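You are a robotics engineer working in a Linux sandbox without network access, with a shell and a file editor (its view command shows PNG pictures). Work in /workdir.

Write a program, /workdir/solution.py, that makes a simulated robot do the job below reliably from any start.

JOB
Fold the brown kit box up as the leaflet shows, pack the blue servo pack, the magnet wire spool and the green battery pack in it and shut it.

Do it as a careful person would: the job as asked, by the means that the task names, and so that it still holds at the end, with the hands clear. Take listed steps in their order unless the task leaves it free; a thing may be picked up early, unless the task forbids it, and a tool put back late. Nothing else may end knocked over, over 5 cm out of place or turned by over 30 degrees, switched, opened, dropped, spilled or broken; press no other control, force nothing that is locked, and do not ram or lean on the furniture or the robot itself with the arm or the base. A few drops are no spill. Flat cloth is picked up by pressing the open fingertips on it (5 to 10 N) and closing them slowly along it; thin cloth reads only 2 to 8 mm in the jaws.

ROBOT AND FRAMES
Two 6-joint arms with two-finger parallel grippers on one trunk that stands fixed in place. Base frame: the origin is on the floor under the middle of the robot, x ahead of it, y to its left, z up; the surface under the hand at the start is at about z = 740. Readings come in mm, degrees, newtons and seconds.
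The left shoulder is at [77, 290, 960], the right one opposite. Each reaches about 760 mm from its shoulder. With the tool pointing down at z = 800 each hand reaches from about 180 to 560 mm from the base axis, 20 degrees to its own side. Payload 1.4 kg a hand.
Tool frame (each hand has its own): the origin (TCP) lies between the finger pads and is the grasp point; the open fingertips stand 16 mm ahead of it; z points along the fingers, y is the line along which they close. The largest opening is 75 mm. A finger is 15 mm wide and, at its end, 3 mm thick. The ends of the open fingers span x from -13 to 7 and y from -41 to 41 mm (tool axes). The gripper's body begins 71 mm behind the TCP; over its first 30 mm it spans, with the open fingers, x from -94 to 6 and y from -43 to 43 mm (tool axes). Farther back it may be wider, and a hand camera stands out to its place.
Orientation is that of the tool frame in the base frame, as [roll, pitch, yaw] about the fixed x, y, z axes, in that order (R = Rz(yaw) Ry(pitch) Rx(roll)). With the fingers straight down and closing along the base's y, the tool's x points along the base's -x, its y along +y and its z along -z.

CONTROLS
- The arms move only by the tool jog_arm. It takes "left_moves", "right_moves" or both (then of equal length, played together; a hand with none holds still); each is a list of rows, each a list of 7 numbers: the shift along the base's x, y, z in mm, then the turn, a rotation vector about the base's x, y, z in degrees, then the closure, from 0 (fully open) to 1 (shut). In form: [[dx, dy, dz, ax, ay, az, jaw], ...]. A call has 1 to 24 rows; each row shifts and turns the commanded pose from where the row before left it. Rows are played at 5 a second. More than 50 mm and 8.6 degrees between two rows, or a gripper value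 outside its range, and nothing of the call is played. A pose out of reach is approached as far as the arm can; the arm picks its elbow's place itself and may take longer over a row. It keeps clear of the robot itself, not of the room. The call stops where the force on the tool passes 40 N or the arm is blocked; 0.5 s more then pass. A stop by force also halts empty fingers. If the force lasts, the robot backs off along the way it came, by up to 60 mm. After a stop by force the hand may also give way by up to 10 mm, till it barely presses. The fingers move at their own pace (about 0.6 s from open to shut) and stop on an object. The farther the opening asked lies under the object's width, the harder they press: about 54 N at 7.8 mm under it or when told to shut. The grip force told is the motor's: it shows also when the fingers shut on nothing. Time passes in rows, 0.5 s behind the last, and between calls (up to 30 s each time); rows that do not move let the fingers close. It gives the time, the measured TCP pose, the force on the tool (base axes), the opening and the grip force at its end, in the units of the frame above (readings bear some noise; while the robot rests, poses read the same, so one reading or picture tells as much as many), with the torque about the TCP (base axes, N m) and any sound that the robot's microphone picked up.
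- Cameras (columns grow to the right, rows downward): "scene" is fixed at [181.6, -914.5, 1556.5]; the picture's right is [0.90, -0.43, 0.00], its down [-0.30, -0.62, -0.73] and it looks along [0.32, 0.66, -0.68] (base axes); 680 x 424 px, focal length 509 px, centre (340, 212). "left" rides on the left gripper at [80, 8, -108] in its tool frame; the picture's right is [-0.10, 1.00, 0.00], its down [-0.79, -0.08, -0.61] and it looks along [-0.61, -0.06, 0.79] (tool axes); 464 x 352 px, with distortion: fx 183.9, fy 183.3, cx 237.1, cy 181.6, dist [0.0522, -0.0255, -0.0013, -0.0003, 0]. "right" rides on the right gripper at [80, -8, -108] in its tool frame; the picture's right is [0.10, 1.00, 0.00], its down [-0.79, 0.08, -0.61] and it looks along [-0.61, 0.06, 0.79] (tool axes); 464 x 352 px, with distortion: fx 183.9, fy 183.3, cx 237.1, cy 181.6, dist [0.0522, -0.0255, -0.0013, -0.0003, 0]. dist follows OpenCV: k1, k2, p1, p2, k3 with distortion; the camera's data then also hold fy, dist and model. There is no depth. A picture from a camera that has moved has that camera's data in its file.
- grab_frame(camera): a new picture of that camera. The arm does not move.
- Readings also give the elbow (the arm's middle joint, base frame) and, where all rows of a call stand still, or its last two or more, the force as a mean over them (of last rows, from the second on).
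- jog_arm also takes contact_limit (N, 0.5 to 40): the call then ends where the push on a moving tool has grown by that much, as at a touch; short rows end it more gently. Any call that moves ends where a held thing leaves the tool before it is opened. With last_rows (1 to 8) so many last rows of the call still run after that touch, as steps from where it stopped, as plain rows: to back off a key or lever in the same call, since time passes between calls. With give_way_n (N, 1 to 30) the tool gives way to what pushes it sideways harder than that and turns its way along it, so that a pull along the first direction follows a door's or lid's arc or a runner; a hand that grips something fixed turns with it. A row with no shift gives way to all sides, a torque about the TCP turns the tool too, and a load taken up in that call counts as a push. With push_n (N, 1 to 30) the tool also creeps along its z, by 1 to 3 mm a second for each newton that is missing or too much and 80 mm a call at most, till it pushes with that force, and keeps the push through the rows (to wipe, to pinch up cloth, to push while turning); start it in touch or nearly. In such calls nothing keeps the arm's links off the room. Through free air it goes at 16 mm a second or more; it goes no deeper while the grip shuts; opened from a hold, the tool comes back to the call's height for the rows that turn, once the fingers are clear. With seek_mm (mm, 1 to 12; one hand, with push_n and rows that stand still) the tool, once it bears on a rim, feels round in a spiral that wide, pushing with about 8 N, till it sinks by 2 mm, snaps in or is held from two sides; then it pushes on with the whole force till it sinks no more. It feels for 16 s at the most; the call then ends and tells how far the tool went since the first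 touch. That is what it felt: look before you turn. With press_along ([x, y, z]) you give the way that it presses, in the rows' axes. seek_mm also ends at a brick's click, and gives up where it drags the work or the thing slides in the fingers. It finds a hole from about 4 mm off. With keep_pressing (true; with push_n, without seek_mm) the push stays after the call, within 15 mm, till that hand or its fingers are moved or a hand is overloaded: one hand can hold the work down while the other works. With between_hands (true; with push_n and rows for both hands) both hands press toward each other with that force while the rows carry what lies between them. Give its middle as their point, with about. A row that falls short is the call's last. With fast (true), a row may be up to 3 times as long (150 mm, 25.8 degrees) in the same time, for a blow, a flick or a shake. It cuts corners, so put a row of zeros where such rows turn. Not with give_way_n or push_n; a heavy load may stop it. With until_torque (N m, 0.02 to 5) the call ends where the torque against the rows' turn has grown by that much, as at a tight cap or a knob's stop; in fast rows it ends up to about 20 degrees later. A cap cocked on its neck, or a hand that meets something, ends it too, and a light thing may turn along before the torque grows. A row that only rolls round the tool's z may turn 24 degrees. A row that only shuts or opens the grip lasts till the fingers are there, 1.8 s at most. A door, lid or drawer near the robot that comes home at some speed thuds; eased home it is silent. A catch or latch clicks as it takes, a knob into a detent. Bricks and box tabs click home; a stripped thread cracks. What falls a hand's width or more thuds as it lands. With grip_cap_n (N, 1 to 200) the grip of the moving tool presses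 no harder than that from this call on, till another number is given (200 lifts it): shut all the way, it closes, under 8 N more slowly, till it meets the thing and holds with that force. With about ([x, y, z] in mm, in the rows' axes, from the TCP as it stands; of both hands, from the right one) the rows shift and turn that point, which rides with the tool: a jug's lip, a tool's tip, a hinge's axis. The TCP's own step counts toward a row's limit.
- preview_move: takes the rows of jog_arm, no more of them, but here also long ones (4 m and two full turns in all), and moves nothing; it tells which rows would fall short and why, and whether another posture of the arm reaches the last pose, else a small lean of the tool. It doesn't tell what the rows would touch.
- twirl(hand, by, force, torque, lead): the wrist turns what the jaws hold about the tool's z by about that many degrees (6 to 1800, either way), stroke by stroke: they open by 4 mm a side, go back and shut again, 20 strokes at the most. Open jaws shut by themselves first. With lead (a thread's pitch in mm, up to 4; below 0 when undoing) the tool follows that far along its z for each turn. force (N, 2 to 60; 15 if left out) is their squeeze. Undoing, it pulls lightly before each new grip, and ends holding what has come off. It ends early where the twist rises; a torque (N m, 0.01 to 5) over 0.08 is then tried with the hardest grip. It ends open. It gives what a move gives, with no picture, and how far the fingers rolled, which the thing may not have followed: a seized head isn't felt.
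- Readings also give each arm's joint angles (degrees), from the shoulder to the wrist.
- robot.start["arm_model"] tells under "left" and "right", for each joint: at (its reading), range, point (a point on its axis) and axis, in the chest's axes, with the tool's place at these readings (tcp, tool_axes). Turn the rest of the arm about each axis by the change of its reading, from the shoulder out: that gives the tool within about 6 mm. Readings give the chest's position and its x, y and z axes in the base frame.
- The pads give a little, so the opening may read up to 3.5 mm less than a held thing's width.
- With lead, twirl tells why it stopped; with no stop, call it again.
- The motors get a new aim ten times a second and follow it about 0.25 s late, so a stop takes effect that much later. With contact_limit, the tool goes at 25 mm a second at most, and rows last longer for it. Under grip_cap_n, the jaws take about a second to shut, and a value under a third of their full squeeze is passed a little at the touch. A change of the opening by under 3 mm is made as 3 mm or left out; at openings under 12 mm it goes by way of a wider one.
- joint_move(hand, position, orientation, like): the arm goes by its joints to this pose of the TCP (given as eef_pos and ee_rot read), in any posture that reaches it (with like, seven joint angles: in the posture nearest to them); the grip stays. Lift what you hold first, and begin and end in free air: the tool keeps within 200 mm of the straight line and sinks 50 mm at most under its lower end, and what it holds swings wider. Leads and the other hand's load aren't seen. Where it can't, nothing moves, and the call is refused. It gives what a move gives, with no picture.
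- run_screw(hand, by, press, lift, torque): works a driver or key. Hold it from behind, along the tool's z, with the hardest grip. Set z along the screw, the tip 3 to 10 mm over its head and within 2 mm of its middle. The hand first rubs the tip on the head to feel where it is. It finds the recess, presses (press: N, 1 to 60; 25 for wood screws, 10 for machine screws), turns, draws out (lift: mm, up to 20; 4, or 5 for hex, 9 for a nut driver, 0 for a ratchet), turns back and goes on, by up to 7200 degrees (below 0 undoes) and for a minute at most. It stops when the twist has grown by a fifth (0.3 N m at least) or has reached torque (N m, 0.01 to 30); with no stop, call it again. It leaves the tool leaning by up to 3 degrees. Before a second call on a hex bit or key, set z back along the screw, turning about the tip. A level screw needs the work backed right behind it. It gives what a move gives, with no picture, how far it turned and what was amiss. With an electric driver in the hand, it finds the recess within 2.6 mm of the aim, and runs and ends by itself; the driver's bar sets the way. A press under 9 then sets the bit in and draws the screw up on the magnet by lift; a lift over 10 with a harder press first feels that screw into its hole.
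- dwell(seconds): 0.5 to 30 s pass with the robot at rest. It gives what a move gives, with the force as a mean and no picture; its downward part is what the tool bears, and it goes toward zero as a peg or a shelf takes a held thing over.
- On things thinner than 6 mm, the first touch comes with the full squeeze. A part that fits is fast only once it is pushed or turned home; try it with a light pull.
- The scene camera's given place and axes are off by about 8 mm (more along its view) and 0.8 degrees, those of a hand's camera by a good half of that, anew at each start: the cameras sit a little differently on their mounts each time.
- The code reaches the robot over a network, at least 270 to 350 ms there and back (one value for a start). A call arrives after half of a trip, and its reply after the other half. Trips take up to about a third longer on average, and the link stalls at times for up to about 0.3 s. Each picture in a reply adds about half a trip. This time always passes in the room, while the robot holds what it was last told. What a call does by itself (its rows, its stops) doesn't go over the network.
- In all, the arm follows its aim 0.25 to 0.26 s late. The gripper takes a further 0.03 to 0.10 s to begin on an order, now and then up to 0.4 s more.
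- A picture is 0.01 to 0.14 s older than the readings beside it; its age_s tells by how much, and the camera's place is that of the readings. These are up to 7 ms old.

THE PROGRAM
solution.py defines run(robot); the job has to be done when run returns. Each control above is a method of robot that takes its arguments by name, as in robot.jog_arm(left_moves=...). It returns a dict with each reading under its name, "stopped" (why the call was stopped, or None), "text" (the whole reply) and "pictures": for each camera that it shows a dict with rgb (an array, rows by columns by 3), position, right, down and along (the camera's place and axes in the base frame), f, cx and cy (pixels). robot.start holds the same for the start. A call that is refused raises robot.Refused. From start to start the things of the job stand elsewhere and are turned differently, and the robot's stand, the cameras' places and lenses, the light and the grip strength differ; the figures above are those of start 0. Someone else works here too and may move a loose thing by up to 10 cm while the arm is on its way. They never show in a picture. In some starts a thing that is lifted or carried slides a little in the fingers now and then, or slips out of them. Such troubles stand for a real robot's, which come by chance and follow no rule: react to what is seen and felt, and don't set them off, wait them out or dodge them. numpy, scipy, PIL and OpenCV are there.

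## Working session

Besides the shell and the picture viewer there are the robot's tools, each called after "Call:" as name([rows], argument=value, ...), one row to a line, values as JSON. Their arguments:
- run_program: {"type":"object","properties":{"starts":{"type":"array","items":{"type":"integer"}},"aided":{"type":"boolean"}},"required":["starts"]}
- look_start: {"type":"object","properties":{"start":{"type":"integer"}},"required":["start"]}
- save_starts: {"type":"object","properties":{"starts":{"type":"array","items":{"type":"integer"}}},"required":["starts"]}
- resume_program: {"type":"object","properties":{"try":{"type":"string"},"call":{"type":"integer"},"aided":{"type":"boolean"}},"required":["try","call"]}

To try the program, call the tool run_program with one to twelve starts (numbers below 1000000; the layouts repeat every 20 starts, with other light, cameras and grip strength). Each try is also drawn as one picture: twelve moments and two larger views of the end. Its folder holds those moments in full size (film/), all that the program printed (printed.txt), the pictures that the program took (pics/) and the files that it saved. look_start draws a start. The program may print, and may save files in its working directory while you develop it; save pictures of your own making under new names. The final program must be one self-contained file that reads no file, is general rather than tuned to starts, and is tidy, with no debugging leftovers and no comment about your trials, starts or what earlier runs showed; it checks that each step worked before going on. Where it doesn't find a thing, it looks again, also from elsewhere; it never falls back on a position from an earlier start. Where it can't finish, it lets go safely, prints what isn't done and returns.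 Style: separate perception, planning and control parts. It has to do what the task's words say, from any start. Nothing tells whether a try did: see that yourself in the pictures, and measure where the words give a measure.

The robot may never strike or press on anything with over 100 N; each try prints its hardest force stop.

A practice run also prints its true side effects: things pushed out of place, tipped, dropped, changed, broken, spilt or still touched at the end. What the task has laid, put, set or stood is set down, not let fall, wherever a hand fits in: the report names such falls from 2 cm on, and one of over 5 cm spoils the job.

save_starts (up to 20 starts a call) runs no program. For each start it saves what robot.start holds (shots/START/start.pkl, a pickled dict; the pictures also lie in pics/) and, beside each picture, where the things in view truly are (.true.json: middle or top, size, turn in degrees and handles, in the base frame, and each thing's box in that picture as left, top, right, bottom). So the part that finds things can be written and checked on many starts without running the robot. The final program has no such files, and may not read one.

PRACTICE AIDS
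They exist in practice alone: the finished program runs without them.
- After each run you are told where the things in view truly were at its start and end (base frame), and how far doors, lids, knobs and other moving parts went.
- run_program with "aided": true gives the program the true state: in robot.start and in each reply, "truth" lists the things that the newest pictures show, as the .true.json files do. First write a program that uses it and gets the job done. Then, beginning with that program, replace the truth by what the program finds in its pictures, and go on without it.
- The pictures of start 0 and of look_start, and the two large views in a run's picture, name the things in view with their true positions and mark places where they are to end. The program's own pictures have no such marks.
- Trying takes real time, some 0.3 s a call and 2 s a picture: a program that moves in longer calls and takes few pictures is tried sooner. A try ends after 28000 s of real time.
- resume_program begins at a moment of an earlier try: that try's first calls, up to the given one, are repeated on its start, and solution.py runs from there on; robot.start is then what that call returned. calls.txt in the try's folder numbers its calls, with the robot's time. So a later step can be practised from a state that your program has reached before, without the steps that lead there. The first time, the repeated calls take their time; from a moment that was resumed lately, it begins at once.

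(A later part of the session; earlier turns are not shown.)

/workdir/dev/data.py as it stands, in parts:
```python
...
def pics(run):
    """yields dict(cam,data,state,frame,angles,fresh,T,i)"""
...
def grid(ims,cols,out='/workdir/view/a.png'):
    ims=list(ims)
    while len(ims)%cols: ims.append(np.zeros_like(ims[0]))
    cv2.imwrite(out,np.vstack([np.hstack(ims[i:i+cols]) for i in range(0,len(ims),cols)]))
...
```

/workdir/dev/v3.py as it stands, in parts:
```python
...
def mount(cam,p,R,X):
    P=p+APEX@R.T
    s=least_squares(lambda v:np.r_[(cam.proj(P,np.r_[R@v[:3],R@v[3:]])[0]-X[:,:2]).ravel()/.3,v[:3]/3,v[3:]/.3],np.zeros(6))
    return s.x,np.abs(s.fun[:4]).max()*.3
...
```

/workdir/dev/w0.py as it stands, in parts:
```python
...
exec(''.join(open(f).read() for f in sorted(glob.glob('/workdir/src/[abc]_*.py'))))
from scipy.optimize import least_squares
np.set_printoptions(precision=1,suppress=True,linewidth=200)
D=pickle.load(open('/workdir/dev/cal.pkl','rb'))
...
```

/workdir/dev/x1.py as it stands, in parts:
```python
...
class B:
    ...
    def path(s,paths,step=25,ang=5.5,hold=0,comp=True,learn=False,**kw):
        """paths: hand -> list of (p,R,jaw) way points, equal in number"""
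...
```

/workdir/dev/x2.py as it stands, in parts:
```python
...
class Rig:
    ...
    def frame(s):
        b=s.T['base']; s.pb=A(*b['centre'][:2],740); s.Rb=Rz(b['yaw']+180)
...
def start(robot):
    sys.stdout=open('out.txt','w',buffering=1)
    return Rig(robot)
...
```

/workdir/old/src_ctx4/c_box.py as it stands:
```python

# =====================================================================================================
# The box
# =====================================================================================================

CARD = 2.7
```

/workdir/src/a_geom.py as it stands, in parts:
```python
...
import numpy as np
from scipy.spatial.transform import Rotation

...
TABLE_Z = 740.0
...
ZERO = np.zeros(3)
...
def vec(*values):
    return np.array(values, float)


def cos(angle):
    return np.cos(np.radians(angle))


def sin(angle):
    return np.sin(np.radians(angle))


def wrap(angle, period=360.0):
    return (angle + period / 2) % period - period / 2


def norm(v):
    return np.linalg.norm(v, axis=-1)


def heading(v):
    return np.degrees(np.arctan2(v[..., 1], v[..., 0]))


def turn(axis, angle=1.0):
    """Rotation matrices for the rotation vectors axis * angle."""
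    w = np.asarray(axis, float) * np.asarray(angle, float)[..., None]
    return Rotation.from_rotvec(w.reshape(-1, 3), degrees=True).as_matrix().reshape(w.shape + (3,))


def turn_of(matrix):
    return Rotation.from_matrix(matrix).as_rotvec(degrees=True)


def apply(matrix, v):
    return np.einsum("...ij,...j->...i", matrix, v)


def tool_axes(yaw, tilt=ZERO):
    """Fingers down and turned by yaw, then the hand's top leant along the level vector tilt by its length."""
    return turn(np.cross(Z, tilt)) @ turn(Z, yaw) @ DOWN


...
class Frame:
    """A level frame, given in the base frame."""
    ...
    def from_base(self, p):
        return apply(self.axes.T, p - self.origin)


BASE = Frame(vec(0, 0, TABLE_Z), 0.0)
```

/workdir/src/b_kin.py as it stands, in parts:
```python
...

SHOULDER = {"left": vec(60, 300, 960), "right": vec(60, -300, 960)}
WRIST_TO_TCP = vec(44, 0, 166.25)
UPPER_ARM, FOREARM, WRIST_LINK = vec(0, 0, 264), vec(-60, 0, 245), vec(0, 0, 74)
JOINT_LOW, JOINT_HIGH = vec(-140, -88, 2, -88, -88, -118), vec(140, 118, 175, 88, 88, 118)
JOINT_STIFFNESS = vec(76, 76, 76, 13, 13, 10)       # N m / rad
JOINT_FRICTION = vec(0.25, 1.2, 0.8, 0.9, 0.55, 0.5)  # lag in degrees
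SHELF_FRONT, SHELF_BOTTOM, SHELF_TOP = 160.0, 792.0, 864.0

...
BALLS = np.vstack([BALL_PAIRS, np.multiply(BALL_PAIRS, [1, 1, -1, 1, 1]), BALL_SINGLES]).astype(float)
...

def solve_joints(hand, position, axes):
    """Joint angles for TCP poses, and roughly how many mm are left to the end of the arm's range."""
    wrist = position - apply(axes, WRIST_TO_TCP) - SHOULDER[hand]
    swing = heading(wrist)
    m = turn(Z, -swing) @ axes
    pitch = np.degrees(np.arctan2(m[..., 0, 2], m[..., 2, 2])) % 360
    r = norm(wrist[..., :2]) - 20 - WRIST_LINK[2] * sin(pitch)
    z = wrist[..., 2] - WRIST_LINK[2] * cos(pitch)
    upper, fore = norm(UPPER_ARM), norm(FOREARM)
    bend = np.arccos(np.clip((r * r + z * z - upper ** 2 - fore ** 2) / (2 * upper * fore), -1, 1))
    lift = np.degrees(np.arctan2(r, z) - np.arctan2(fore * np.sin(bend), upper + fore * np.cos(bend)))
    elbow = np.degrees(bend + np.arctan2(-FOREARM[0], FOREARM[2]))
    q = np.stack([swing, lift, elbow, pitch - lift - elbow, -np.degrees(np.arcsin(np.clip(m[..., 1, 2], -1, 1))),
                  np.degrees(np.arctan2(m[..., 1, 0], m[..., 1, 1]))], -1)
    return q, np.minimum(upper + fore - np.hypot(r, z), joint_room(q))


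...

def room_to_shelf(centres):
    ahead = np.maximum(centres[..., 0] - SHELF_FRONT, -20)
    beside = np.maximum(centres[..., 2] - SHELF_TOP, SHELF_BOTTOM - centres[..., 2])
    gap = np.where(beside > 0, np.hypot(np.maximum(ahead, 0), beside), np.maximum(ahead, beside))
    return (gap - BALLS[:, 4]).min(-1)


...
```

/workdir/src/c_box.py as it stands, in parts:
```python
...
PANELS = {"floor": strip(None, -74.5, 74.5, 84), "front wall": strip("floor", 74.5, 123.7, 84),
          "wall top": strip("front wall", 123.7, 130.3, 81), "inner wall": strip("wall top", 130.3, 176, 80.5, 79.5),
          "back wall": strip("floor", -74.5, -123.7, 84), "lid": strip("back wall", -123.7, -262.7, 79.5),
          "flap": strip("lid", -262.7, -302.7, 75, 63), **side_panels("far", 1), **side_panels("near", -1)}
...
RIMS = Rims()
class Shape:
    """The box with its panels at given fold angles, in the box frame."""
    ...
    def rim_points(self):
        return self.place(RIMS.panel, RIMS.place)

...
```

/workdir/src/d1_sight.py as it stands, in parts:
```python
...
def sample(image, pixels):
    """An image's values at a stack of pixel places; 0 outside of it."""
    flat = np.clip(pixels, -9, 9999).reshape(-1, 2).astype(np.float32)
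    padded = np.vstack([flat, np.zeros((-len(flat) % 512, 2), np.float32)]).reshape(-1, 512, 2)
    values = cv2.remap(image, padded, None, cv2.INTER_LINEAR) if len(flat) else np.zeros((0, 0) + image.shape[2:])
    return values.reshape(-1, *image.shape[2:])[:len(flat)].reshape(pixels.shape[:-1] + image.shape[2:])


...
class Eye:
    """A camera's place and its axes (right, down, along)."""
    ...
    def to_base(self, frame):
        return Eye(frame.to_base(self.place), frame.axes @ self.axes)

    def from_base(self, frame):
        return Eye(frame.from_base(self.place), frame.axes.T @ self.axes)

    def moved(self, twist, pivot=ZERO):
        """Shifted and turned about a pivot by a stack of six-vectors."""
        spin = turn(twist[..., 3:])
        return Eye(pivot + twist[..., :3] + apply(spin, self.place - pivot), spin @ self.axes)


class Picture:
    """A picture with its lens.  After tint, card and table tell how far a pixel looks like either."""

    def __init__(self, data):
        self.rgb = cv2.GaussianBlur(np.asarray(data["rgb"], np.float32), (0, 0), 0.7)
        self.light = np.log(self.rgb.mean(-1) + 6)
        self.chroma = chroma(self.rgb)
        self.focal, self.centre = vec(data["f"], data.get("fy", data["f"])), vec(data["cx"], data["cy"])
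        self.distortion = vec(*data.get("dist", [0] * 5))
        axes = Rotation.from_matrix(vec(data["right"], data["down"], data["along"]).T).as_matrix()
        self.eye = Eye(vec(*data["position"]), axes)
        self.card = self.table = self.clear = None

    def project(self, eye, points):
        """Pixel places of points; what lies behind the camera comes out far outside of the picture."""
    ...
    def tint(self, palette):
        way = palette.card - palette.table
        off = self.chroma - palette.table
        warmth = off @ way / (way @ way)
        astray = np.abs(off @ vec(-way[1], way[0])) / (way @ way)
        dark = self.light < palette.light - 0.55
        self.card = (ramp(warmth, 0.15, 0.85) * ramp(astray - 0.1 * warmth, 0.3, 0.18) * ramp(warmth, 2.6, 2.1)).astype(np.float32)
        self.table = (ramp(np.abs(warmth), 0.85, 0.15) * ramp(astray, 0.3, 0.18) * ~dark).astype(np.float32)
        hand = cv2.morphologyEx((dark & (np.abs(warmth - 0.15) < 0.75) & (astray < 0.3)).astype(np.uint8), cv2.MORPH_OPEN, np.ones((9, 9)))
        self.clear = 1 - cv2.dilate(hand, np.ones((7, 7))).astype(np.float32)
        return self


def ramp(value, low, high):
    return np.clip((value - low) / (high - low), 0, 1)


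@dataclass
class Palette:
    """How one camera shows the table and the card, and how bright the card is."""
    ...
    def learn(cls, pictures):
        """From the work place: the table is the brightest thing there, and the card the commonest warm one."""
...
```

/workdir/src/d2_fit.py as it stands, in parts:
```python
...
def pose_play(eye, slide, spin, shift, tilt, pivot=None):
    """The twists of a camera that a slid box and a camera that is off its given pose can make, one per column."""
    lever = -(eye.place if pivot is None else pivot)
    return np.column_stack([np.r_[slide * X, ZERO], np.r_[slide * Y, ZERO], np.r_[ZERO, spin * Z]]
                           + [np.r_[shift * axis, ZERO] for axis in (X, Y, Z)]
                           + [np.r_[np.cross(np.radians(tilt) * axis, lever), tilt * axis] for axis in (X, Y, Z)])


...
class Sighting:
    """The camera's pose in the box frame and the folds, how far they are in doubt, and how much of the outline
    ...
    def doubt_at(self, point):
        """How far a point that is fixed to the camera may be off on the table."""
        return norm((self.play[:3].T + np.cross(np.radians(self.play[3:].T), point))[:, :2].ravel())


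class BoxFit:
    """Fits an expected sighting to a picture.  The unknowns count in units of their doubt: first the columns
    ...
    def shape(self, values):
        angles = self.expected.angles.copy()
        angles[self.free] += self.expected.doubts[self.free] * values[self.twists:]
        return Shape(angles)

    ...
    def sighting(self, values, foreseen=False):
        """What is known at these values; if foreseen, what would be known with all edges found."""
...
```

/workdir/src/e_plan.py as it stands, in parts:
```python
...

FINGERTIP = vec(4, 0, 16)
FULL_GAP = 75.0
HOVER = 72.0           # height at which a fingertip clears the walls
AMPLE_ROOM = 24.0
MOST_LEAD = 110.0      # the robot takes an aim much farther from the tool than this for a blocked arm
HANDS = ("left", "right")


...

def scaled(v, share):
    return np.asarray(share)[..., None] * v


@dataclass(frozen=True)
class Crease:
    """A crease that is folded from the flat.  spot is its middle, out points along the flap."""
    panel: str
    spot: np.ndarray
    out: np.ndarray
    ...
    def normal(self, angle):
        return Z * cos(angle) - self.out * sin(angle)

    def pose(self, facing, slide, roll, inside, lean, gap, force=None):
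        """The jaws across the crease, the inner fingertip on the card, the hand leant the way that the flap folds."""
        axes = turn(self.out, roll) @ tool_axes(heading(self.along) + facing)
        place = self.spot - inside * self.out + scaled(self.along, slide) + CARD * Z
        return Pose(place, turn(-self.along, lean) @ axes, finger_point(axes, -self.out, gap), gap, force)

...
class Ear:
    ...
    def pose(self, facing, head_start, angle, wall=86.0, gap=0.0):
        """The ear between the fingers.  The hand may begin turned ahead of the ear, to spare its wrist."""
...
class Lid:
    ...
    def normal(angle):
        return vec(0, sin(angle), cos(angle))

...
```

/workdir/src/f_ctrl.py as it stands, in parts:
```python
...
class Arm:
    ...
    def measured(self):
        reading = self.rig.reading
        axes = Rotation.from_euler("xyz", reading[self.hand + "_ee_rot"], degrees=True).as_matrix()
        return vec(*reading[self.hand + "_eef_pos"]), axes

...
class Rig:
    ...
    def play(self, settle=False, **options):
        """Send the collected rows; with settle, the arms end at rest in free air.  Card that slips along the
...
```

View /workdir/view/a.png

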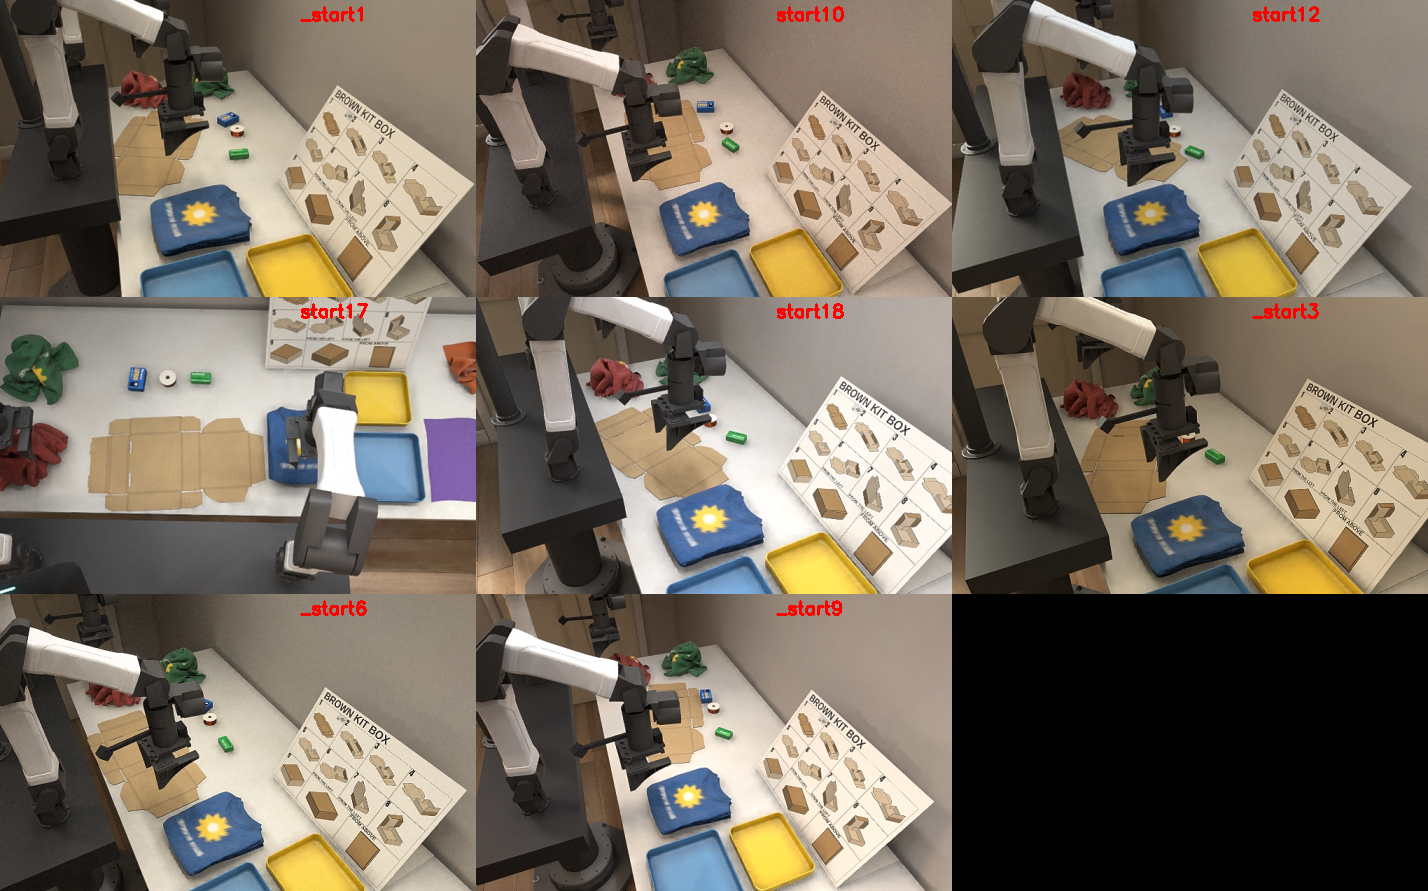

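```bash
cd /workdir; mkdir -p old/src8 && cp src/*.py dev/hook.py old/src8/; python - <<'E'
import re
s=open('src/b_kin.py').read()
a=s.index('def solve_joints'); b=s.index('def room_to_shelf')
s=s[:a]+'''class Chain:
    """The kinematics of one arm.  q are joint angles as the motors read them; the true ones differ by offsets."""

    def __init__(self, hand, offsets=0.0):
        self.hand, self.shoulder, self.offsets = hand, SHOULDER[hand], offsets

    def joints(self, position, axes):
        return self.solve(position, axes)[0]

    def solve(self, position, axes):
        """Joint angles for TCP poses, and roughly how many mm are left to the end of the arm's range."""
        wrist = position - apply(axes, WRIST_TO_TCP) - self.shoulder
        swing = heading(wrist)
        m = turn(Z, -swing) @ axes
        pitch = np.degrees(np.arctan2(m[..., 0, 2], m[..., 2, 2])) % 360
        r = norm(wrist[..., :2]) - 20 - WRIST_LINK[2] * sin(pitch)
        z = wrist[..., 2] - WRIST_LINK[2] * cos(pitch)
        upper, fore = norm(UPPER_ARM), norm(FOREARM)
        bend = np.arccos(np.clip((r * r + z * z - upper ** 2 - fore ** 2) / (2 * upper * fore), -1, 1))
        lift = np.degrees(np.arctan2(r, z) - np.arctan2(fore * np.sin(bend), upper + fore * np.cos(bend)))
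        elbow = np.degrees(bend + np.arctan2(-FOREARM[0], FOREARM[2]))
        q = np.stack([swing, lift, elbow, pitch - lift - elbow, -np.degrees(np.arcsin(np.clip(m[..., 1, 2], -1, 1))),
                      np.degrees(np.arctan2(m[..., 1, 0], m[..., 1, 1]))], -1) - self.offsets
        return q, np.minimum(upper + fore - np.hypot(r, z), joint_room(q))

    def links(self, q):
        """Places and axes of the six joints' links, from the shoulder out."""
        q = q + self.offsets
        axes = [turn(Z, q[..., 0])]
        for axis, k in ((Y, 1), (Y, 2), (Y, 3), (X, 4), (Z, 5)):
            axes.append(axes[-1] @ turn(axis, q[..., k]))
        places = [self.shoulder + 0 * q[..., :3]]
        for link, offset in zip(axes, (20 * X, UPPER_ARM, FOREARM, WRIST_LINK, ZERO)):
            places.append(places[-1] + apply(link, offset))
        return places, axes

    def tcp(self, q):
        places, axes = self.links(q)
        return places[5] + apply(axes[5], WRIST_TO_TCP), axes[5]

    def deflection(self, q, point, force, torque=ZERO):
        """How far the joints' aim has to lie beyond q for the hand to push with this force at this place."""
        places, axes = self.links(q)
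        torques = [np.sum(link[..., k] * (np.cross(point - place, force) + torque), -1)
                   for place, link, k in zip(places, axes, (2, 1, 1, 1, 0, 2))]
        return np.degrees(np.stack(torques, -1) / 1000 / JOINT_STIFFNESS)

    def balls(self, q):
        places, axes = self.links(q)
        origins = np.stack([places[5] + apply(axes[5], WRIST_TO_TCP), places[4], places[4], places[3], places[2]], -2)
        link = BALLS[:, 0].astype(int)
        return origins[..., link, :] + apply(np.stack(axes[:0:-1], -3)[..., link, :, :], BALLS[:, 1:4])


def joint_room(q):
    return 2 * np.minimum(q - JOINT_LOW, JOINT_HIGH - q).min(-1)


def read_pose(reading, hand):
    return vec(*reading[hand + "_eef_pos"]), Rotation.from_euler("xyz", reading[hand + "_ee_rot"], degrees=True).as_matrix()


'''+s[b:]
s=s.replace('SHOULDER = {"left"','HANDS = ("left", "right")\nSHOULDER = {"left"')
s=s.replace('SHELF_FRONT, SHELF_BOTTOM','FINGERTIP = vec(4, 0, 16)\nFULL_GAP = 75.0\nSHELF_FRONT, SHELF_BOTTOM',1)
open('src/b_kin.py','w').write(s.rstrip()+'\n')

s=open('src/a_geom.py').read()
s=s.replace('''        return apply(self.axes.T, p - self.origin)
''','''        return apply(self.axes.T, p - self.origin)

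    def toward(self, other, share):
        return Frame(self.origin + share * (other.origin - self.origin), self.yaw + share * wrap(other.yaw - self.yaw))

    def apart(self, other):
        """About how far the box's panels lie from where they would be in the other frame."""
        return norm((other.origin - self.origin)[:2]) + 2 * abs(wrap(other.yaw - self.yaw))
''')
s=s.replace('''def tool_axes(''','''def scaled(v, share):
    return np.asarray(share)[..., None] * v


def ramp(value, low, high):
    return np.clip((value - low) / (high - low), 0, 1)


def tool_axes(''')
open('src/a_geom.py','w').write(s.rstrip()+'\n')

s=open('src/d1_sight.py').read()
s=s.replace('''def ramp(value, low, high):
    return np.clip((value - low) / (high - low), 0, 1)


''','')
s=s.replace('''    def moved(self''','''    def on(self, position, axes):
        """This eye of the tool frame, with the tool at a pose."""
        return Eye(position + axes @ self.place, axes @ self.axes)

    def carrier(self, mount):
        """The pose of the tool on which this eye has that mount."""
        axes = self.axes @ mount.axes.T
        return self.place - axes @ mount.place, axes

    def moved(self''')
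s=s.replace('self.card = self.table = self.clear = None','self.hue = self.card = self.table = self.clear = None')
s=s.replace('''        off = self.chroma - palette.table
        warmth''','''        self.hue = off = self.chroma - palette.table
        warmth''')
s=s.replace('After tint, card and table tell how far a pixel looks like either.','After tint, card and table tell how far a pixel looks like either, and clear\n    that no gripper is in the way.')
open('src/d1_sight.py','w').write(s)
E
cat > src/d3_calib.py <<'E'


# =====================================================================================================
# Perception: where the hands and their cameras truly are
# =====================================================================================================

APEXES = vec((5, -39, 16), (5, 39, 16))    # the points of the open fingers, in the tool frame


class HandCamera:
    """A hand's camera: its mount as the robot states it, and mount and arm as they were measured."""

    def __init__(self, hand, start):
        position, axes = read_pose(start, hand)
        eye = Picture(start["pictures"][hand]).eye
        self.hand, self.chain = hand, Chain(hand)
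        self.stated = self.mount = Eye(axes.T @ (eye.place - position), axes.T @ eye.axes)

    def joints(self, picture):
        return Chain(self.hand).joints(*picture.eye.carrier(self.stated))

    def tool(self, picture):
        return self.chain.tcp(self.joints(picture))

    def eye(self, picture):
        return self.mount.on(*self.tool(picture))

    def adjust(self, values):
        self.chain.offsets, self.mount = values[:6], self.stated.moved(values[6:], self.stated.place)

    def find_apexes(self, pictures):
        """The open fingers' points in the picture: the fingers are what stays dark in all pictures."""
        bright = np.max([picture.rgb.mean(-1) for picture in pictures], 0)
        found = []
        for pixel in pictures[0].project(self.stated, APEXES):
            steps = np.stack(np.meshgrid(np.arange(-22, 22, 0.25), np.arange(-20, 30, 0.25)), -1)
            patch = sample(bright, pixel + steps)
            dark = patch < (np.percentile(patch[-60:], 15) + np.percentile(patch[:40], 30)) / 2
            count, labels = cv2.connectedComponents(dark.astype(np.uint8))
            finger = np.bincount(labels[-8:].ravel(), minlength=count + 1)[1:].argmax() + 1
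            found.append(pixel + steps[labels == finger][:120].mean(0) - vec(0, 1.2))
        return np.array(found)


def calibrate(frame, views):
    """Fit the joint offsets and camera mounts to sightings of the resting blank.  views maps each camera to
    its pictures and their sightings.  Gives the blank's frame and how badly the sightings disagree."""
    apexes = {camera: camera.find_apexes([picture for picture, _ in seen]) for camera, seen in views.items()}
    usual = np.r_[60, 60, 20, np.tile([2.5] * 6 + [4] * 3 + [0.4] * 3, len(views))]
    goods = [(camera, camera.joints(picture), sighting) for camera, seen in views.items() for picture, sighting in seen if sighting.good]
    plays = [np.c_[sighting.play, pose_play(sighting.eye, 0, 0, 1.5, 0.4)] for _, _, sighting in goods]
    scales = [np.linalg.inv(np.linalg.cholesky(play @ play.T)) for play in plays]

    def adjust(values):
        for camera, own in zip(views, values[3:].reshape(-1, 12)):
            camera.adjust(own)
        return Frame(frame.origin + vec(*values[:2], 0), frame.yaw + values[2])

    def misfits(values):
        box = adjust(values * usual)
        eyes = [camera.mount.on(*camera.chain.tcp(q)).from_base(box) for camera, q, _ in goods]
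        twists = [scale @ sighting.eye.twist_to(eye) for eye, scale, (_, _, sighting) in zip(eyes, scales, goods)]
        tips = [(seen[0][0].project(camera.mount, APEXES) - apexes[camera]).ravel() / 0.5 for camera, seen in views.items()]
        return np.concatenate(twists + tips + [values])

    fit = least_squares(misfits, 0 * usual, loss="soft_l1", f_scale=2)
    return adjust(fit.x * usual), np.sqrt(np.mean(fit.fun ** 2))
E
python - <<'E'
s=open('/workdir/src/d1_sight.py').read()
s=s.replace('''        return Eye(pivot + twist[..., :3] + apply(spin, self.place - pivot), spin @ self.axes)
''','''        return Eye(pivot + twist[..., :3] + apply(spin, self.place - pivot), spin @ self.axes)

    def twist_to(self, other):
        spin = other.axes @ self.axes.T
        return np.r_[other.place - spin @ self.place, turn_of(spin)]
''')
open('/workdir/src/d1_sight.py','w').write(s)
s=open('/workdir/src/a_geom.py').read()
s=s.replace('from scipy.spatial','from scipy.optimize import least_squares\nfrom scipy.spatial')
open('/workdir/src/a_geom.py','w').write(s)
E
mv src/e_plan.py src/f_ctrl.py src/g_job.py /tmp/
cat > dev/y2.py <<'E'
exec(open('/workdir/dev/data.py').read())
OUT={}
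for run in sorted(glob.glob('/workdir/runs/059*')):
    name=os.path.basename(run); D=pics(name); start=pickle.load(open(run+'/log.pkl','rb'))[0][2]; t=time.time()
    d=[Picture(x['data']) for x in D if x['cam']=='scene']; pal=Palette.learn(d); p=d[-1].tint(pal); zero=np.zeros(15)
    eye=p.eye.from_base(Frame(vec(380,30,740),0.)); s=BoxFit(p,Sighting(eye,pose_play(eye,60,17,6,.6),zero,zero)).solve(6000)
    R=p.eye.axes@s.eye.axes.T; mid=vec(0,-50,0); w=p.eye.place+R@(mid-s.eye.place); w=p.eye.place+(w-p.eye.place)*(740-p.eye.place[2])/(w[2]-p.eye.place[2]); yaw=heading(R@X); frame=Frame(w-turn(Z,yaw)@mid,yaw)
    true=D[-1]['frame']; print(name,'scene',frame.origin-true.origin,'%.1f'%(frame.yaw-true.yaw),'m%.2f'%s.match)
    views={}
    for h in HANDS:
        cam=HandCamera(h,start); P=[Picture(x['data']) for x in D if x['cam']==h]; pal=Palette.learn(P); views[cam]=[]
        for p in P:
            p.tint(pal); eye=p.eye.from_base(frame); views[cam].append((p,BoxFit(p,Sighting(eye,pose_play(eye,15,1.5,10,4,eye.place+60*Z),zero,zero)).solve(2500)))
    f,bad=calibrate(frame,views); print('   frame',f.origin-true.origin,'%.1f bad %.2f'%(f.yaw-true.yaw,bad),'%.1fs'%(time.time()-t))
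    for cam,seen in views.items():
        errs=[]
        for p,s in seen:
            tp,ta=s.eye.carrier(cam.mount); mp,ma=cam.tool(p); errs.append(np.r_[f.from_base(mp+ma@FINGERTIP)-tp-ta@FINGERTIP,turn_of(f.axes.T@ma@ta.T)] if s.good else np.full(6,np.nan))
        ap=cam.find_apexes([p for p,_ in seen])
        print('  ',cam.hand[0],sum(s.good for _,s in seen),'dq',cam.chain.offsets,'m',cam.mount.place-cam.stated.place,'apex %.1f'%np.abs(seen[0][0].project(cam.mount,APEXES)-ap).max(),'rms',np.sqrt(np.nanmean(np.square(errs),0)))
    OUT[name]=(f,true,[(cam,seen) for cam,seen in views.items()],D[-1]['T'])
pickle.dump(OUT,open('/tmp/survey.pkl','wb'))
E
python dev/y2.py
```

```text
059_start1 scene [ 10.9 -13.8   0. ] -0.6 m0.95
   frame [-5.9 -1.   0. ] -0.1 bad 0.63 2.2s
   l 5 dq [ 0.5 -0.6  1.1  1.  -0.2 -2.8] m [-4.1 -1.5 -1.5] apex 0.4 rms [3.7 1.3 3.3 0.6 1.5 0.2]
   r 5 dq [-0.2 -0.3  0.4  0.9  0.9  2.3] m [-0.8  0.3  3.5] apex 0.4 rms [3.6 2.3 3.  0.3 0.9 0.1]
059_start10 scene [-8.  -3.2  0. ] 1.0 m1.00
   frame [-8.5  4.7  0. ] 0.8 bad 0.65 2.1s
   l 5 dq [1.7 0.2 0.6 2.7 1.4 1.4] m [ 2.9 -1.6 -0.8] apex 0.3 rms [3.2 2.4 2.  0.3 0.5 0.4]
   r 5 dq [ 0.5 -0.5  0.4  1.   0.5  2.5] m [-8.2  2.   8.4] apex 0.4 rms [3.1 2.2 1.2 0.3 0.5 0.2]
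059_start12 scene [-2.6  1.8  0. ] 0.3 m0.98
   frame [-9.9 -4.3  0. ] -1.3 bad 0.54 2.2s
   l 5 dq [-0.4 -0.   0.1  1.5  0.6 -0.7] m [-4.5 -0.2  3.3] apex 0.4 rms [2.9 2.4 2.8 0.2 0.6 0.2]
   r 5 dq [-1.8 -1.3  2.   3.2  0.3  2.3] m [ 3.6 -2.4  1.9] apex 0.2 rms [1.9 1.7 1.  0.6 0.5 0.2]
059_start17 scene [22.7 17.   0. ] 0.0 m1.00
   frame [-4.5  3.3  0. ] 0.1 bad 0.71 2.3s
   l 5 dq [ 0.8 -0.1 -0.2  2.3 -1.2 -4. ] m [  7.1  -2.3 -10.5] apex 0.2 rms [4.9 2.2 1.4 0.3 1.1 0.2]
   r 5 dq [ 1.2 -1.   0.7 -0.2  1.7 -2.8] m [-2.7  5.  -1.6] apex 0.3 rms [3.6 1.3 2.  0.4 0.8 0.3]
059_start18 scene [-8.8 -6.6  0. ] 0.1 m0.88
   frame [-9.8 -7.1  0. ] -0.9 bad 0.57 2.2s
   l 5 dq [-1.1  0.1  0.2  0.2 -0.2 -3.3] m [-0.2  1.3 -7.7] apex 0.1 rms [2.8 1.6 4.5 0.5 0.7 0.3]
   r 5 dq [-0.5 -0.7  1.2  2.7  2.1 -0.6] m [-0.7 -0.1  1.5] apex 0.4 rms [3.1 2.1 2.1 0.4 0.5 0.3]
059_start3 scene [14.  -8.9  0. ] -0.6 m1.00
   frame [-8.5 12.9  0. ] 3.2 bad 0.66 2.1s
   l 5 dq [ 3.1 -0.8  2.2  4.1 -0.2 -0.2] m [-0.2  4.5  3.8] apex 0.2 rms [2.4 2.4 1.7 0.4 0.8 0.2]
   r 5 dq [ 2.3  0.4 -1.1 -0.6  0.1  1.2] m [ 1.7  6.6 -3.9] apex 0.3 rms [4.5 1.4 4.2 0.5 1.4 0.1]
059_start6 scene [-0.7  3.   0. ] -0.2 m0.90
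   frame [0.3 7.4 0. ] 1.8 bad 0.69 2.2s
   l 5 dq [ 1.7  0.2  0.1  2.3 -0.2  1.5] m [-6.4 -3.   4.4] apex 0.5 rms [4.8 2.4 2.1 0.4 1.4 0.3]
   r 5 dq [ 1.  -0.1 -0.3 -1.3 -1.4 -2.9] m [-3.6  0.3  7.6] apex 0.5 rms [2.  2.4 1.4 0.4 0.6 0.1]
059_start9 scene [-0.2 15.1  0. ] 0.3 m1.00
   frame [-3.6 -2.5  0. ] 0.1 bad 0.58 2.1s
   l 5 dq [-0.4 -0.6  1.2  0.  -1.4  1. ] m [-6.3  0.6  0.5] apex 0.2 rms [1.6 3.2 1.  0.6 0.5 0.2]
   r 5 dq [ 0.4  0.4 -0.8  2.2  1.9 -4.5] m [-3.  -2.3  1.7] apex 0.3 rms [3.3 2.7 1.1 0.4 0.6 0.2]
```

```bash
cd /workdir; cat > dev/y3.py <<'E'
exec(open('/workdir/dev/data.py').read())
OUT=pickle.load(open('/tmp/survey.pkl','rb'))
for hi,h in enumerate(HANDS):
    A=[];Q=[];S=[];DQ=[]
    for name,(f,true,views,T) in OUT.items():
        cam,seen=views[hi]; row=[];dq=[]
        for p,s in seen:
            tp,ta=s.eye.carrier(cam.mount); mp,ma=cam.tool(p)
            row.append(np.r_[f.axes@(tp+ta@FINGERTIP-f.from_base(mp+ma@FINGERTIP)),turn_of(f.axes@ta@ma.T)])
            dq.append(Chain(h).joints(true.to_base(tp),true.axes@ta)-cam.joints(p))
        A.append(row); DQ.append(dq); Q.append([cam.joints(p) for p,s in seen]); S.append([np.r_[s.doubt_at(tp),norm(s.play[3:])] for p,s in seen])
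    A=np.array(A); DQ=np.array(DQ); print(h,'residual mean | sd | q | doubt'); print(np.c_[A.mean(0),A.std(0),np.mean(Q,0).round(0),np.mean(S,0)])
    print('dq mean | sd of (dq - own mean)'); print(np.c_[DQ.mean(0),(DQ-DQ.mean(1,keepdims=True)).std(0)])
E
python dev/y3.py
```

```text
left residual mean | sd | q | doubt
[[ -4.5  -1.6   0.3   0.3  -1.   -0.    1.7   1.5   2.    0.2   0.3   0.1 -30.   14.   87.   79.    0.  -29.    3.6   0.6   0.9   0.4]
 [ -1.9  -3.6  -0.1  -0.3  -0.7   0.2   1.8   1.6   2.8   0.4   0.5   0.1  10.    2.  115.   62.   -0.    9.    4.5   0.8   1.1   0.6]
 [ -0.7   0.5   1.1   0.2  -0.2   0.1   0.7   1.    1.9   0.1   0.3   0.2 -20.   20.  103.   47.    5.   39.    3.    0.5   0.9   0.4]
 [ -3.2   0.7  -1.6  -0.2  -1.1  -0.2   3.    0.9   3.7   0.8   1.    0.2 -24.   31.   92.   32.    0.  -34.    7.    1.1   1.7   0.8]
 [  3.2  -0.8  -0.1   0.2  -0.4   0.3   1.6   0.7   0.7   0.4   0.3   0.2 -43.   34.   89.   69.   -5.   72.    4.2   0.7   1.1   0.4]]
dq mean | sd of (dq - own mean)
[[ 0.1 -0.   0.2  1.4 -0.9 -1.1  0.5  0.6  0.8  0.6  0.4  0.5]
 [-0.2  0.5 -0.2  1.3  0.3 -1.5  0.6  0.6  0.9  0.9  0.2  0.7]
 [ 0.8  1.1 -1.4  2.5 -0.4 -0.5  0.2  0.3  0.6  0.6  0.2  0.2]
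 [ 0.7 -0.   1.   0.2 -0.2 -0.3  0.4  0.9  1.7  1.7  0.8  0.3]
 [ 1.3  1.6 -2.2  2.6 -0.8 -0.4  0.4  0.9  1.2  0.8  0.6  0.5]]
right residual mean | sd | q | doubt
[[ -2.8   3.1   0.2  -0.4  -0.7  -0.1   0.8   1.3   2.2   0.5   0.2   0.1  20.   15.   91.   74.   -0.   20.    3.9   0.7   1.    0.4]
 [ -0.8   1.8   1.9   0.3  -0.3  -0.1   3.1   2.7   3.2   0.3   1.1   0.2 -10.    2.  115.   62.    0.  -10.    4.    0.8   1.    0.6]
 [ -0.5  -1.2   0.6  -0.1  -0.1  -0.1   0.8   0.6   0.7   0.3   0.2   0.1  20.   20.  103.   46.   -5.  -39.    3.1   0.5   0.9   0.4]
 [ -4.   -0.1   0.1  -0.   -0.7   0.1   1.4   1.3   2.2   0.6   0.5   0.3  24.   31.   92.   32.   -0.   34.    6.5   1.    1.8   0.6]
 [  2.9   0.6  -0.2   0.   -0.3  -0.2   1.3   0.7   0.7   0.3   0.4   0.   43.   33.   89.   69.    5.  -72.    3.7   0.6   1.1   0.3]]
dq mean | sd of (dq - own mean)
[[ 0.8 -0.1 -0.2  0.9  1.4  0.7  0.5  0.4  0.5  0.3  0.6  0.5]
 [ 0.3 -0.2 -0.4  1.3  0.4  0.2  0.9  1.4  2.1  1.9  0.2  0.9]
 [-0.2  0.1 -0.5  1.2  1.  -0.4  0.3  0.4  0.6  0.4  0.4  0.3]
 [ 0.2 -0.8  1.1  0.1  1.1 -0.3  0.4  0.7  1.2  1.2  0.7  0.4]
 [-0.5  0.7 -1.5  1.4  1.  -0.5  0.5  0.5  0.8  0.7  0.5  0.5]]
```

```bash
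cd /workdir; sed -i 's/plays = \[np.c_\[sighting.play, /plays = [np.c_[0.6 * sighting.play, /' src/d3_calib.py
cat > dev/y4.py <<'E'
exec(open('/workdir/dev/data.py').read())
OUT=pickle.load(open('/tmp/survey.pkl','rb'))
for n,pts in (('blue servo pack',[(30,19,24),(-30,19,24),(30,-19,24),(-30,-19,24)]),('green battery pack',[(0,0,22),(20,0,22),(-20,0,22)]),('magnet wire spool',None),('hub',None),('flange',None)):
  R=[]
  for name,(f,true,views,T) in OUT.items():
    row=[]
    for cam,seen in views:
      for p,s in seen:
        t=T[n if n in T else 'magnet wire spool']; fr=Frame(vec(*t['centre'][:2],740),t.get('yaw',0)); e=s.eye.to_base(true)
        if not s.good or norm(e.place-fr.origin)>420: continue
        to=(e.place-fr.origin)*vec(1,1,0); to/=norm(to)
        P=fr.to_base(vec(*pts)) if pts else fr.origin+{'hub':vec([0,0,23]),'flange':vec([14,0,23],[-14,0,23],[0,14,23]),'magnet wire spool':np.array([to*22+8*Z,turn(Z,30)@to*22+8*Z])}[n]
        px=p.project(e,P)
        if sample(p.clear,px).min()<1: continue
        row+=list(np.c_[sample(p.hue,px),sample(p.light,px)-np.median(p.light[p.card>.9])])
    if row: R.append(np.median(row,0))
  print(n); print((np.array(R).T*100).round(0))
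for name,(f,true,views,T) in list(OUT.items())[:3]:
    p=views[0][1][2][0]; print(np.median(p.hue[p.card>.9],0)*100,np.median(p.light[p.table>.9])-np.median(p.light[p.card>.9]))
E
python dev/y4.py
```

```text
blue servo pack
[[-78. -88. -82. -62. -58. -74. -51.]
 [ -1.  -1.  -0.  -0.  -2.   0.  -5.]
 [-24. -67. -25.  -4. -26. -42.  -9.]]
green battery pack
[[-20. -16. -21. -28. -28. -18. -23. -23.]
 [ 62.  46.  67.  74.  71.  66.  62.  62.]
 [-26.   2. -47. -35. -32. -29. -26. -11.]]
magnet wire spool
[[ 151.  106.  148.   28.  141.  140.   86.  115.]
 [   1.   -5.    1.   -5.   -0.    3.   -2.   -8.]
 [ -94.  -57. -100.  -33. -103.  -76.  -44.  -61.]]
hub
[[ 11.   4.  14.   5.   9.  11.   9.   6.]
 [  2.   1.   1.   1.   2.   3.   2.   1.]
 [-53.  -9. -75.  23. -75. -53. -26.   1.]]
flange
[[ 2. -2.  3.  4.  1.  3.  1.  2.]
 [ 1.  2.  1.  1.  0.  1.  0.  1.]
 [45. 43. 40. 46. 35. 48. 39. 54.]]
[39.7  5.5] -0.04355526
[38.1  5. ] 0.21816492
[39.7  5.3] 0.2107377
```

```bash
cd /workdir; cat >> src/a_geom.py <<'E'


def search(merit, low, high, count, rounds=4):
    """The best values within bounds and their merit, by sampling ever more narrowly."""
    random = np.random.default_rng(0)
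    values = random.uniform(low, high, (2 * count, len(low)))
    for _ in range(rounds):
        merits = merit(values)
        best = values[np.argsort(-merits)[:count // 8]]
        near = best[random.integers(len(best) // 2, size=count)] + random.normal(size=(count, len(low))) * 0.7 * best.std(0)
        values = np.vstack([best, np.clip(near, low, high)])
    return best[0], merits.max()
E
cat >> src/c_box.py <<'E'


@dataclass(frozen=True)
class Part:
    """A thing to be packed: its length, width and height, the way that its hue leads off the table's (with the
    span from none to all of it), and its place and heading in the box."""
    name: str
    size: tuple
    hue: tuple
    berth: tuple
    round: bool = False

    def outline(self):
        """Points round its foot, and their outward normals."""
        if self.round:
            normals = apply(turn(Z, np.arange(0, 360, 15.0)), X)
            return normals * self.size[0] / 2, normals
        sides = [(way * (normal + share * along), way * normal) for normal, along in ((X, Y), (Y, X)) for way in (-1, 1)
                 for share in np.linspace(-0.85, 0.85, 6)]
        places, normals = map(np.array, zip(*sides))
        return places * self.size / 2, normals


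PARTS = [Part("green battery pack", (60, 32, 22), ((-0.2, 1), 0.15, 0.5), (40, 0, 90)),
         Part("blue servo pack", (66, 44, 24), ((-1, -0.3), 0.15, 0.55), (-30, -30, 0)),
         Part("magnet wire spool", (48, 48, 23), ((1, 0), 0.6, 1.0), (-22, 28, 90), True)]
E
cat > src/d4_table.py <<'E'


# =====================================================================================================
# Perception: the parts, and what else stands on the table
# =====================================================================================================

CELL = 4.0
CELLS = np.stack(np.meshgrid(np.arange(80, 860, CELL), np.arange(-600, 600, CELL), [TABLE_Z]), -1)[:, :, 0]
CLUTTER_HEIGHT = 65.0


def find_part(picture, eye, part):
    """The frame of the part's likeliest place in a picture, and how well it fits there (1 at best)."""
    way, low, high = part.hue
    colour = (ramp(picture.hue @ way, low, high) * ramp(np.abs(picture.hue @ vec(way[1], -way[0])), 0.45, 0.3)).astype(np.float32)
    height, (places, normals) = part.size[2], part.outline()

    def merit(values):
        def at(image, points):
            return sample(image, picture.project(eye, points))

        spin, centre = turn(Z, values[:, 2])[:, None], (values * vec(1, 1, 0) + TABLE_Z * Z)[:, None]
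        foot, out = centre + apply(spin, places), apply(spin, normals)
        faces = ((eye.place - foot) * out).sum(-1) > 0
        rim = foot + scaled(Z, np.where(faces, 1, height))
        seen = at(picture.clear, rim)
        if part.round:
            top = foot + height * Z
            band = (at(colour, foot - 2 * out + 7 * Z) - at(colour, foot + 3 * out)) * faces
            hub = np.tanh((at(picture.light, top - 12 * out) - at(picture.light, centre + height * Z)) / 0.7)
            fit = 0.7 * band + 0.45 * hub + 0.2 * (at(picture.table, top - 3 * out) - at(colour, top - 3 * out))
        else:
            fit = sum(at(colour, rim - margin * out) - at(colour, rim + margin * out) for margin in (2, 5)) / 2
        return (fit * seen).sum(-1) / np.maximum(seen.sum(-1), 0.7 * len(places))

    coloured = sample(colour, picture.project(eye, CELLS + height / 2 * Z)) > 0.5
    _, _, stats, centres = cv2.connectedComponentsWithStats(coloured.astype(np.uint8))
    blobs = [CELLS[0, 0] + CELL * vec(*centre, 0) for centre, area in zip(centres, stats[:, 4] * CELL ** 2) if 100 < area < 9000]
    finds = [search(merit, (x - 28, y - 28, -100), (x + 28, y + 28, 100), 320, 6) for x, y, _ in blobs]
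    (x, y, yaw), fit = max(finds, key=lambda find: find[1], default=(ZERO, 0.0))
    return Frame(vec(x, y, TABLE_Z), yaw), fit


def patch(points, margin=0):
    """The cells that the hull of some points covers."""
    mask = np.zeros(CELLS.shape[:2], np.uint8)
    corners = np.round((points - CELLS[0, 0])[:, :2] / CELL).astype(np.int32)
    cv2.fillConvexPoly(mask, cv2.convexHull(corners), 1)
    return cv2.dilate(mask, disc(margin)) > 0


def disc(radius):
    return cv2.getStructuringElement(cv2.MORPH_ELLIPSE, (2 * round(radius / CELL) + 1,) * 2)


class Slab:
    """Something that stands on some cells of the table, up to a height."""

    def __init__(self, cells, top):
        outside, inside = (cv2.distanceTransform(mask.astype(np.uint8), cv2.DIST_L2, 5) for mask in (~cells, cells))
        self.distance, self.top = np.minimum(CELL * (outside - inside + cells - 0.5), 999).astype(np.float32), TABLE_Z + top

    def room(self, points):
        beside = sample(self.distance - 99, (points - CELLS[0, 0])[..., :2] / CELL) + 99
        above = points[..., 2] - self.top
        return np.hypot(np.maximum(beside, 0), np.maximum(above, 0)) + np.minimum(np.maximum(beside, above), 0)


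def box_slabs(frame, angles, panels=ALL_PANELS):
    """The standing panels, in layers."""
    points = Shape(angles).rim_points()
    slabs = []
    for low, high in zip((12, 60, 90, 120, 150), (60, 90, 120, 150, 300)):
        layers = [points[(RIMS.panel == number) & (points[:, 2] > low)] for number in panels]
        layers = [layer for layer in layers if len(layer)]
        if layers:
            top = min(np.vstack(layers)[:, 2].max(), high)
            slabs.append(Slab(np.any([patch(frame.to_base(layer), 4) for layer in layers], 0), top))
    return slabs


def find_clutter(views, frame, parts):
    """All cells but those of the free stretch of table round the blank.  views are pictures with their eyes."""
    blank = Shape(np.zeros(len(PANELS))).rim_points()
    blank = np.any([patch(frame.to_base(blank[RIMS.panel == number]), 8) for number in ALL_PANELS], 0)
    free = [blank] + [patch(place.origin[None], 56) for place in parts]
    for picture, eye in views:
        steep = norm(CELLS - eye.place) < 2.6 * (eye.place[2] - TABLE_Z)
        free.append(steep & (sample(picture.table * picture.clear, picture.project(eye, CELLS)) > 0.6))
    free = cv2.morphologyEx(np.any(free, 0).astype(np.uint8), cv2.MORPH_CLOSE, disc(4))
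    labels = cv2.connectedComponents(cv2.morphologyEx(free, cv2.MORPH_OPEN, disc(20)))[1]
    return Slab(labels != np.bincount(labels[blank]).argmax(), CLUTTER_HEIGHT)
E
cat > dev/y5.py <<'E'
exec(open('/workdir/dev/data.py').read())
OUT=pickle.load(open('/tmp/survey.pkl','rb')); ims=[]
for name,(f,true,views,T) in OUT.items():
    V=[(p,s.eye.to_base(true)) for cam,seen in views for p,s in seen if s.good]; best=[]; t0=time.time()
    for part in PARTS:
        t=T[part.name]; row=[]; F=[find_part(p,e,part) for p,e in V]
        for fr,m in F:
            d=norm(fr.origin[:2]-t['centre'][:2]); row.append('%.2f:%.0f'%(m,d)+('' if part.round or d>15 else '/%.0f'%abs(wrap(fr.yaw-t['yaw'],180))))
        print(name[4:],part.name[:5],' '.join('%-10s'%r for r in row)); best.append(max(F,key=lambda x:x[1])[0])
    sl=find_clutter(V,true,best); im=np.repeat(((sl.distance>0)*200+30).astype(np.uint8)[...,None],3,-1)
    for b,part in zip(best,PARTS): im[patch(b.to_base(part.outline()[0]))]=(0,160,0)
    for q in true.to_base(RIMS.place): im[tuple(np.round((q-CELLS[0,0])[1::-1]/CELL).astype(int))]=(0,0,255)
    ims.append(cv2.resize(im.transpose(1,0,2)[::-1,::-1],None,fx=1.3,fy=1.3))
print(time.time()-t0); grid(ims,3)
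E
python dev/y5.py
```

```text
start1 green 0.40:1/2   0.35:29    0.37:509   0.64:16    0.52:10/1  0.49:3/3   0.19:447   0.46:7/2   0.51:7/1   0.24:549  
start1 blue  0.77:4/1   0.77:5/3   0.80:7/1   0.92:5/1   0.62:2/1   0.00:550   0.70:1/0   0.71:3/0   0.85:1/0   0.75:0/0  
start1 magne 0.36:344   0.79:6     0.73:9     0.92:9     0.58:15    0.46:335   0.54:38    0.88:3     0.87:3     0.84:1    
start10 green 0.00:657   0.34:5/16  0.41:544   0.33:5/20  0.00:657   0.35:15/2  0.34:18    0.60:1/1   0.30:17    0.18:543  
start10 blue  0.61:7/1   0.00:628   0.29:5/64  0.79:4/0   0.00:628   0.00:628   0.45:6/4   0.64:4/1   0.85:4/0   0.00:628  
start10 magne 0.27:550   0.64:7     0.58:17    0.78:5     0.00:659   0.55:6     0.00:659   0.50:36    0.79:4     0.00:659  
start12 green 0.31:550   0.39:9/2   0.43:458   0.55:5/6   0.38:15/79 0.39:12/1  0.00:565   0.47:5/0   0.44:5/1   0.68:4/4  
start12 blue  0.65:5/3   0.00:577   0.80:1/3   0.92:6/0   0.29:3/8   0.00:577   0.77:6/0   0.60:6/1   0.76:11/0  0.75:3/2  
start12 magne 0.33:482   0.72:5     0.69:2     0.88:2     0.81:1     0.80:5     0.84:4     0.77:5     0.92:2     1.01:4    
start17 green 0.42:7/37  0.32:17    0.45:15    0.45:3/29  0.00:592   0.34:15    0.27:466   0.35:25    0.61:4/7   0.26:504  
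start17 blue  0.54:439   0.00:593   0.33:7/54  0.80:5/0   0.48:1/1   0.39:10/3  0.59:10/2  0.65:9/0   0.71:15    0.50:503  
start17 magne 0.44:446   0.70:6     0.65:5     0.84:6     0.00:585   0.69:8     0.69:8     0.71:6     0.87:11    0.33:465  
start18 green 0.35:497   0.51:7/6   0.30:9/6   0.47:4/9   0.51:9/65  0.44:7/2   0.40:3/5   0.59:1/10  0.58:5/0   0.33:500  
start18 blue  0.78:2/1   0.74:5/1   0.67:6/2   0.79:4/0   0.81:2/0   0.40:18    0.76:4/0   0.76:1/1   0.58:13/3  0.89:3/1  
start18 magne 0.35:435   0.79:4     0.70:7     0.90:4     0.90:2     0.32:436   0.13:476   0.93:2     0.89:5     0.84:2    
start3 green 0.45:7/3   0.34:18    0.50:20    0.41:12/3  0.00:562   0.47:2/13  0.20:6/28  0.56:3/0   0.56:5/1   0.58:17   
start3 blue  0.73:3/0   0.00:540   0.53:5/1   0.89:2/0   0.58:4/1   0.64:0/0   0.59:4/3   0.58:3/7   0.87:2/0   0.79:2/1  
start3 magne 0.38:472   0.88:8     0.82:7     0.89:4     0.93:5     0.78:1     0.82:6     0.82:0     0.90:1     0.89:1    
start6 green 0.33:412   0.33:14/3  0.37:24    0.42:18    0.00:596   0.56:4/6   0.20:14/21 0.50:6/24  0.66:5/3   0.42:513  
start6 blue  0.75:7/0   0.00:603   0.30:756   0.69:14/1  0.00:603   0.00:603   0.52:3/1   0.62:2/0   0.83:2/1   0.00:603  
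start6 magne 0.50:399   0.50:15    0.80:8     0.96:12    0.00:586   0.60:34    0.47:443   0.72:2     0.89:3     0.33:580  
start9 green 0.25:538   0.38:6/3   0.30:21    0.44:3/11  0.00:654   0.42:23    0.00:654   0.45:7/0   0.39:10/1  0.00:654  
start9 blue  0.49:10/2  0.00:677   0.59:9/3   0.64:8/3   0.00:677   0.00:677   0.38:6/12  0.44:9/1   0.54:8/3   0.38:527  
start9 magne 0.58:33    0.27:404   0.00:667   0.70:3     0.00:667   0.53:6     0.42:613   0.00:667   0.56:40    0.48:491  
1.2189428806304932
```

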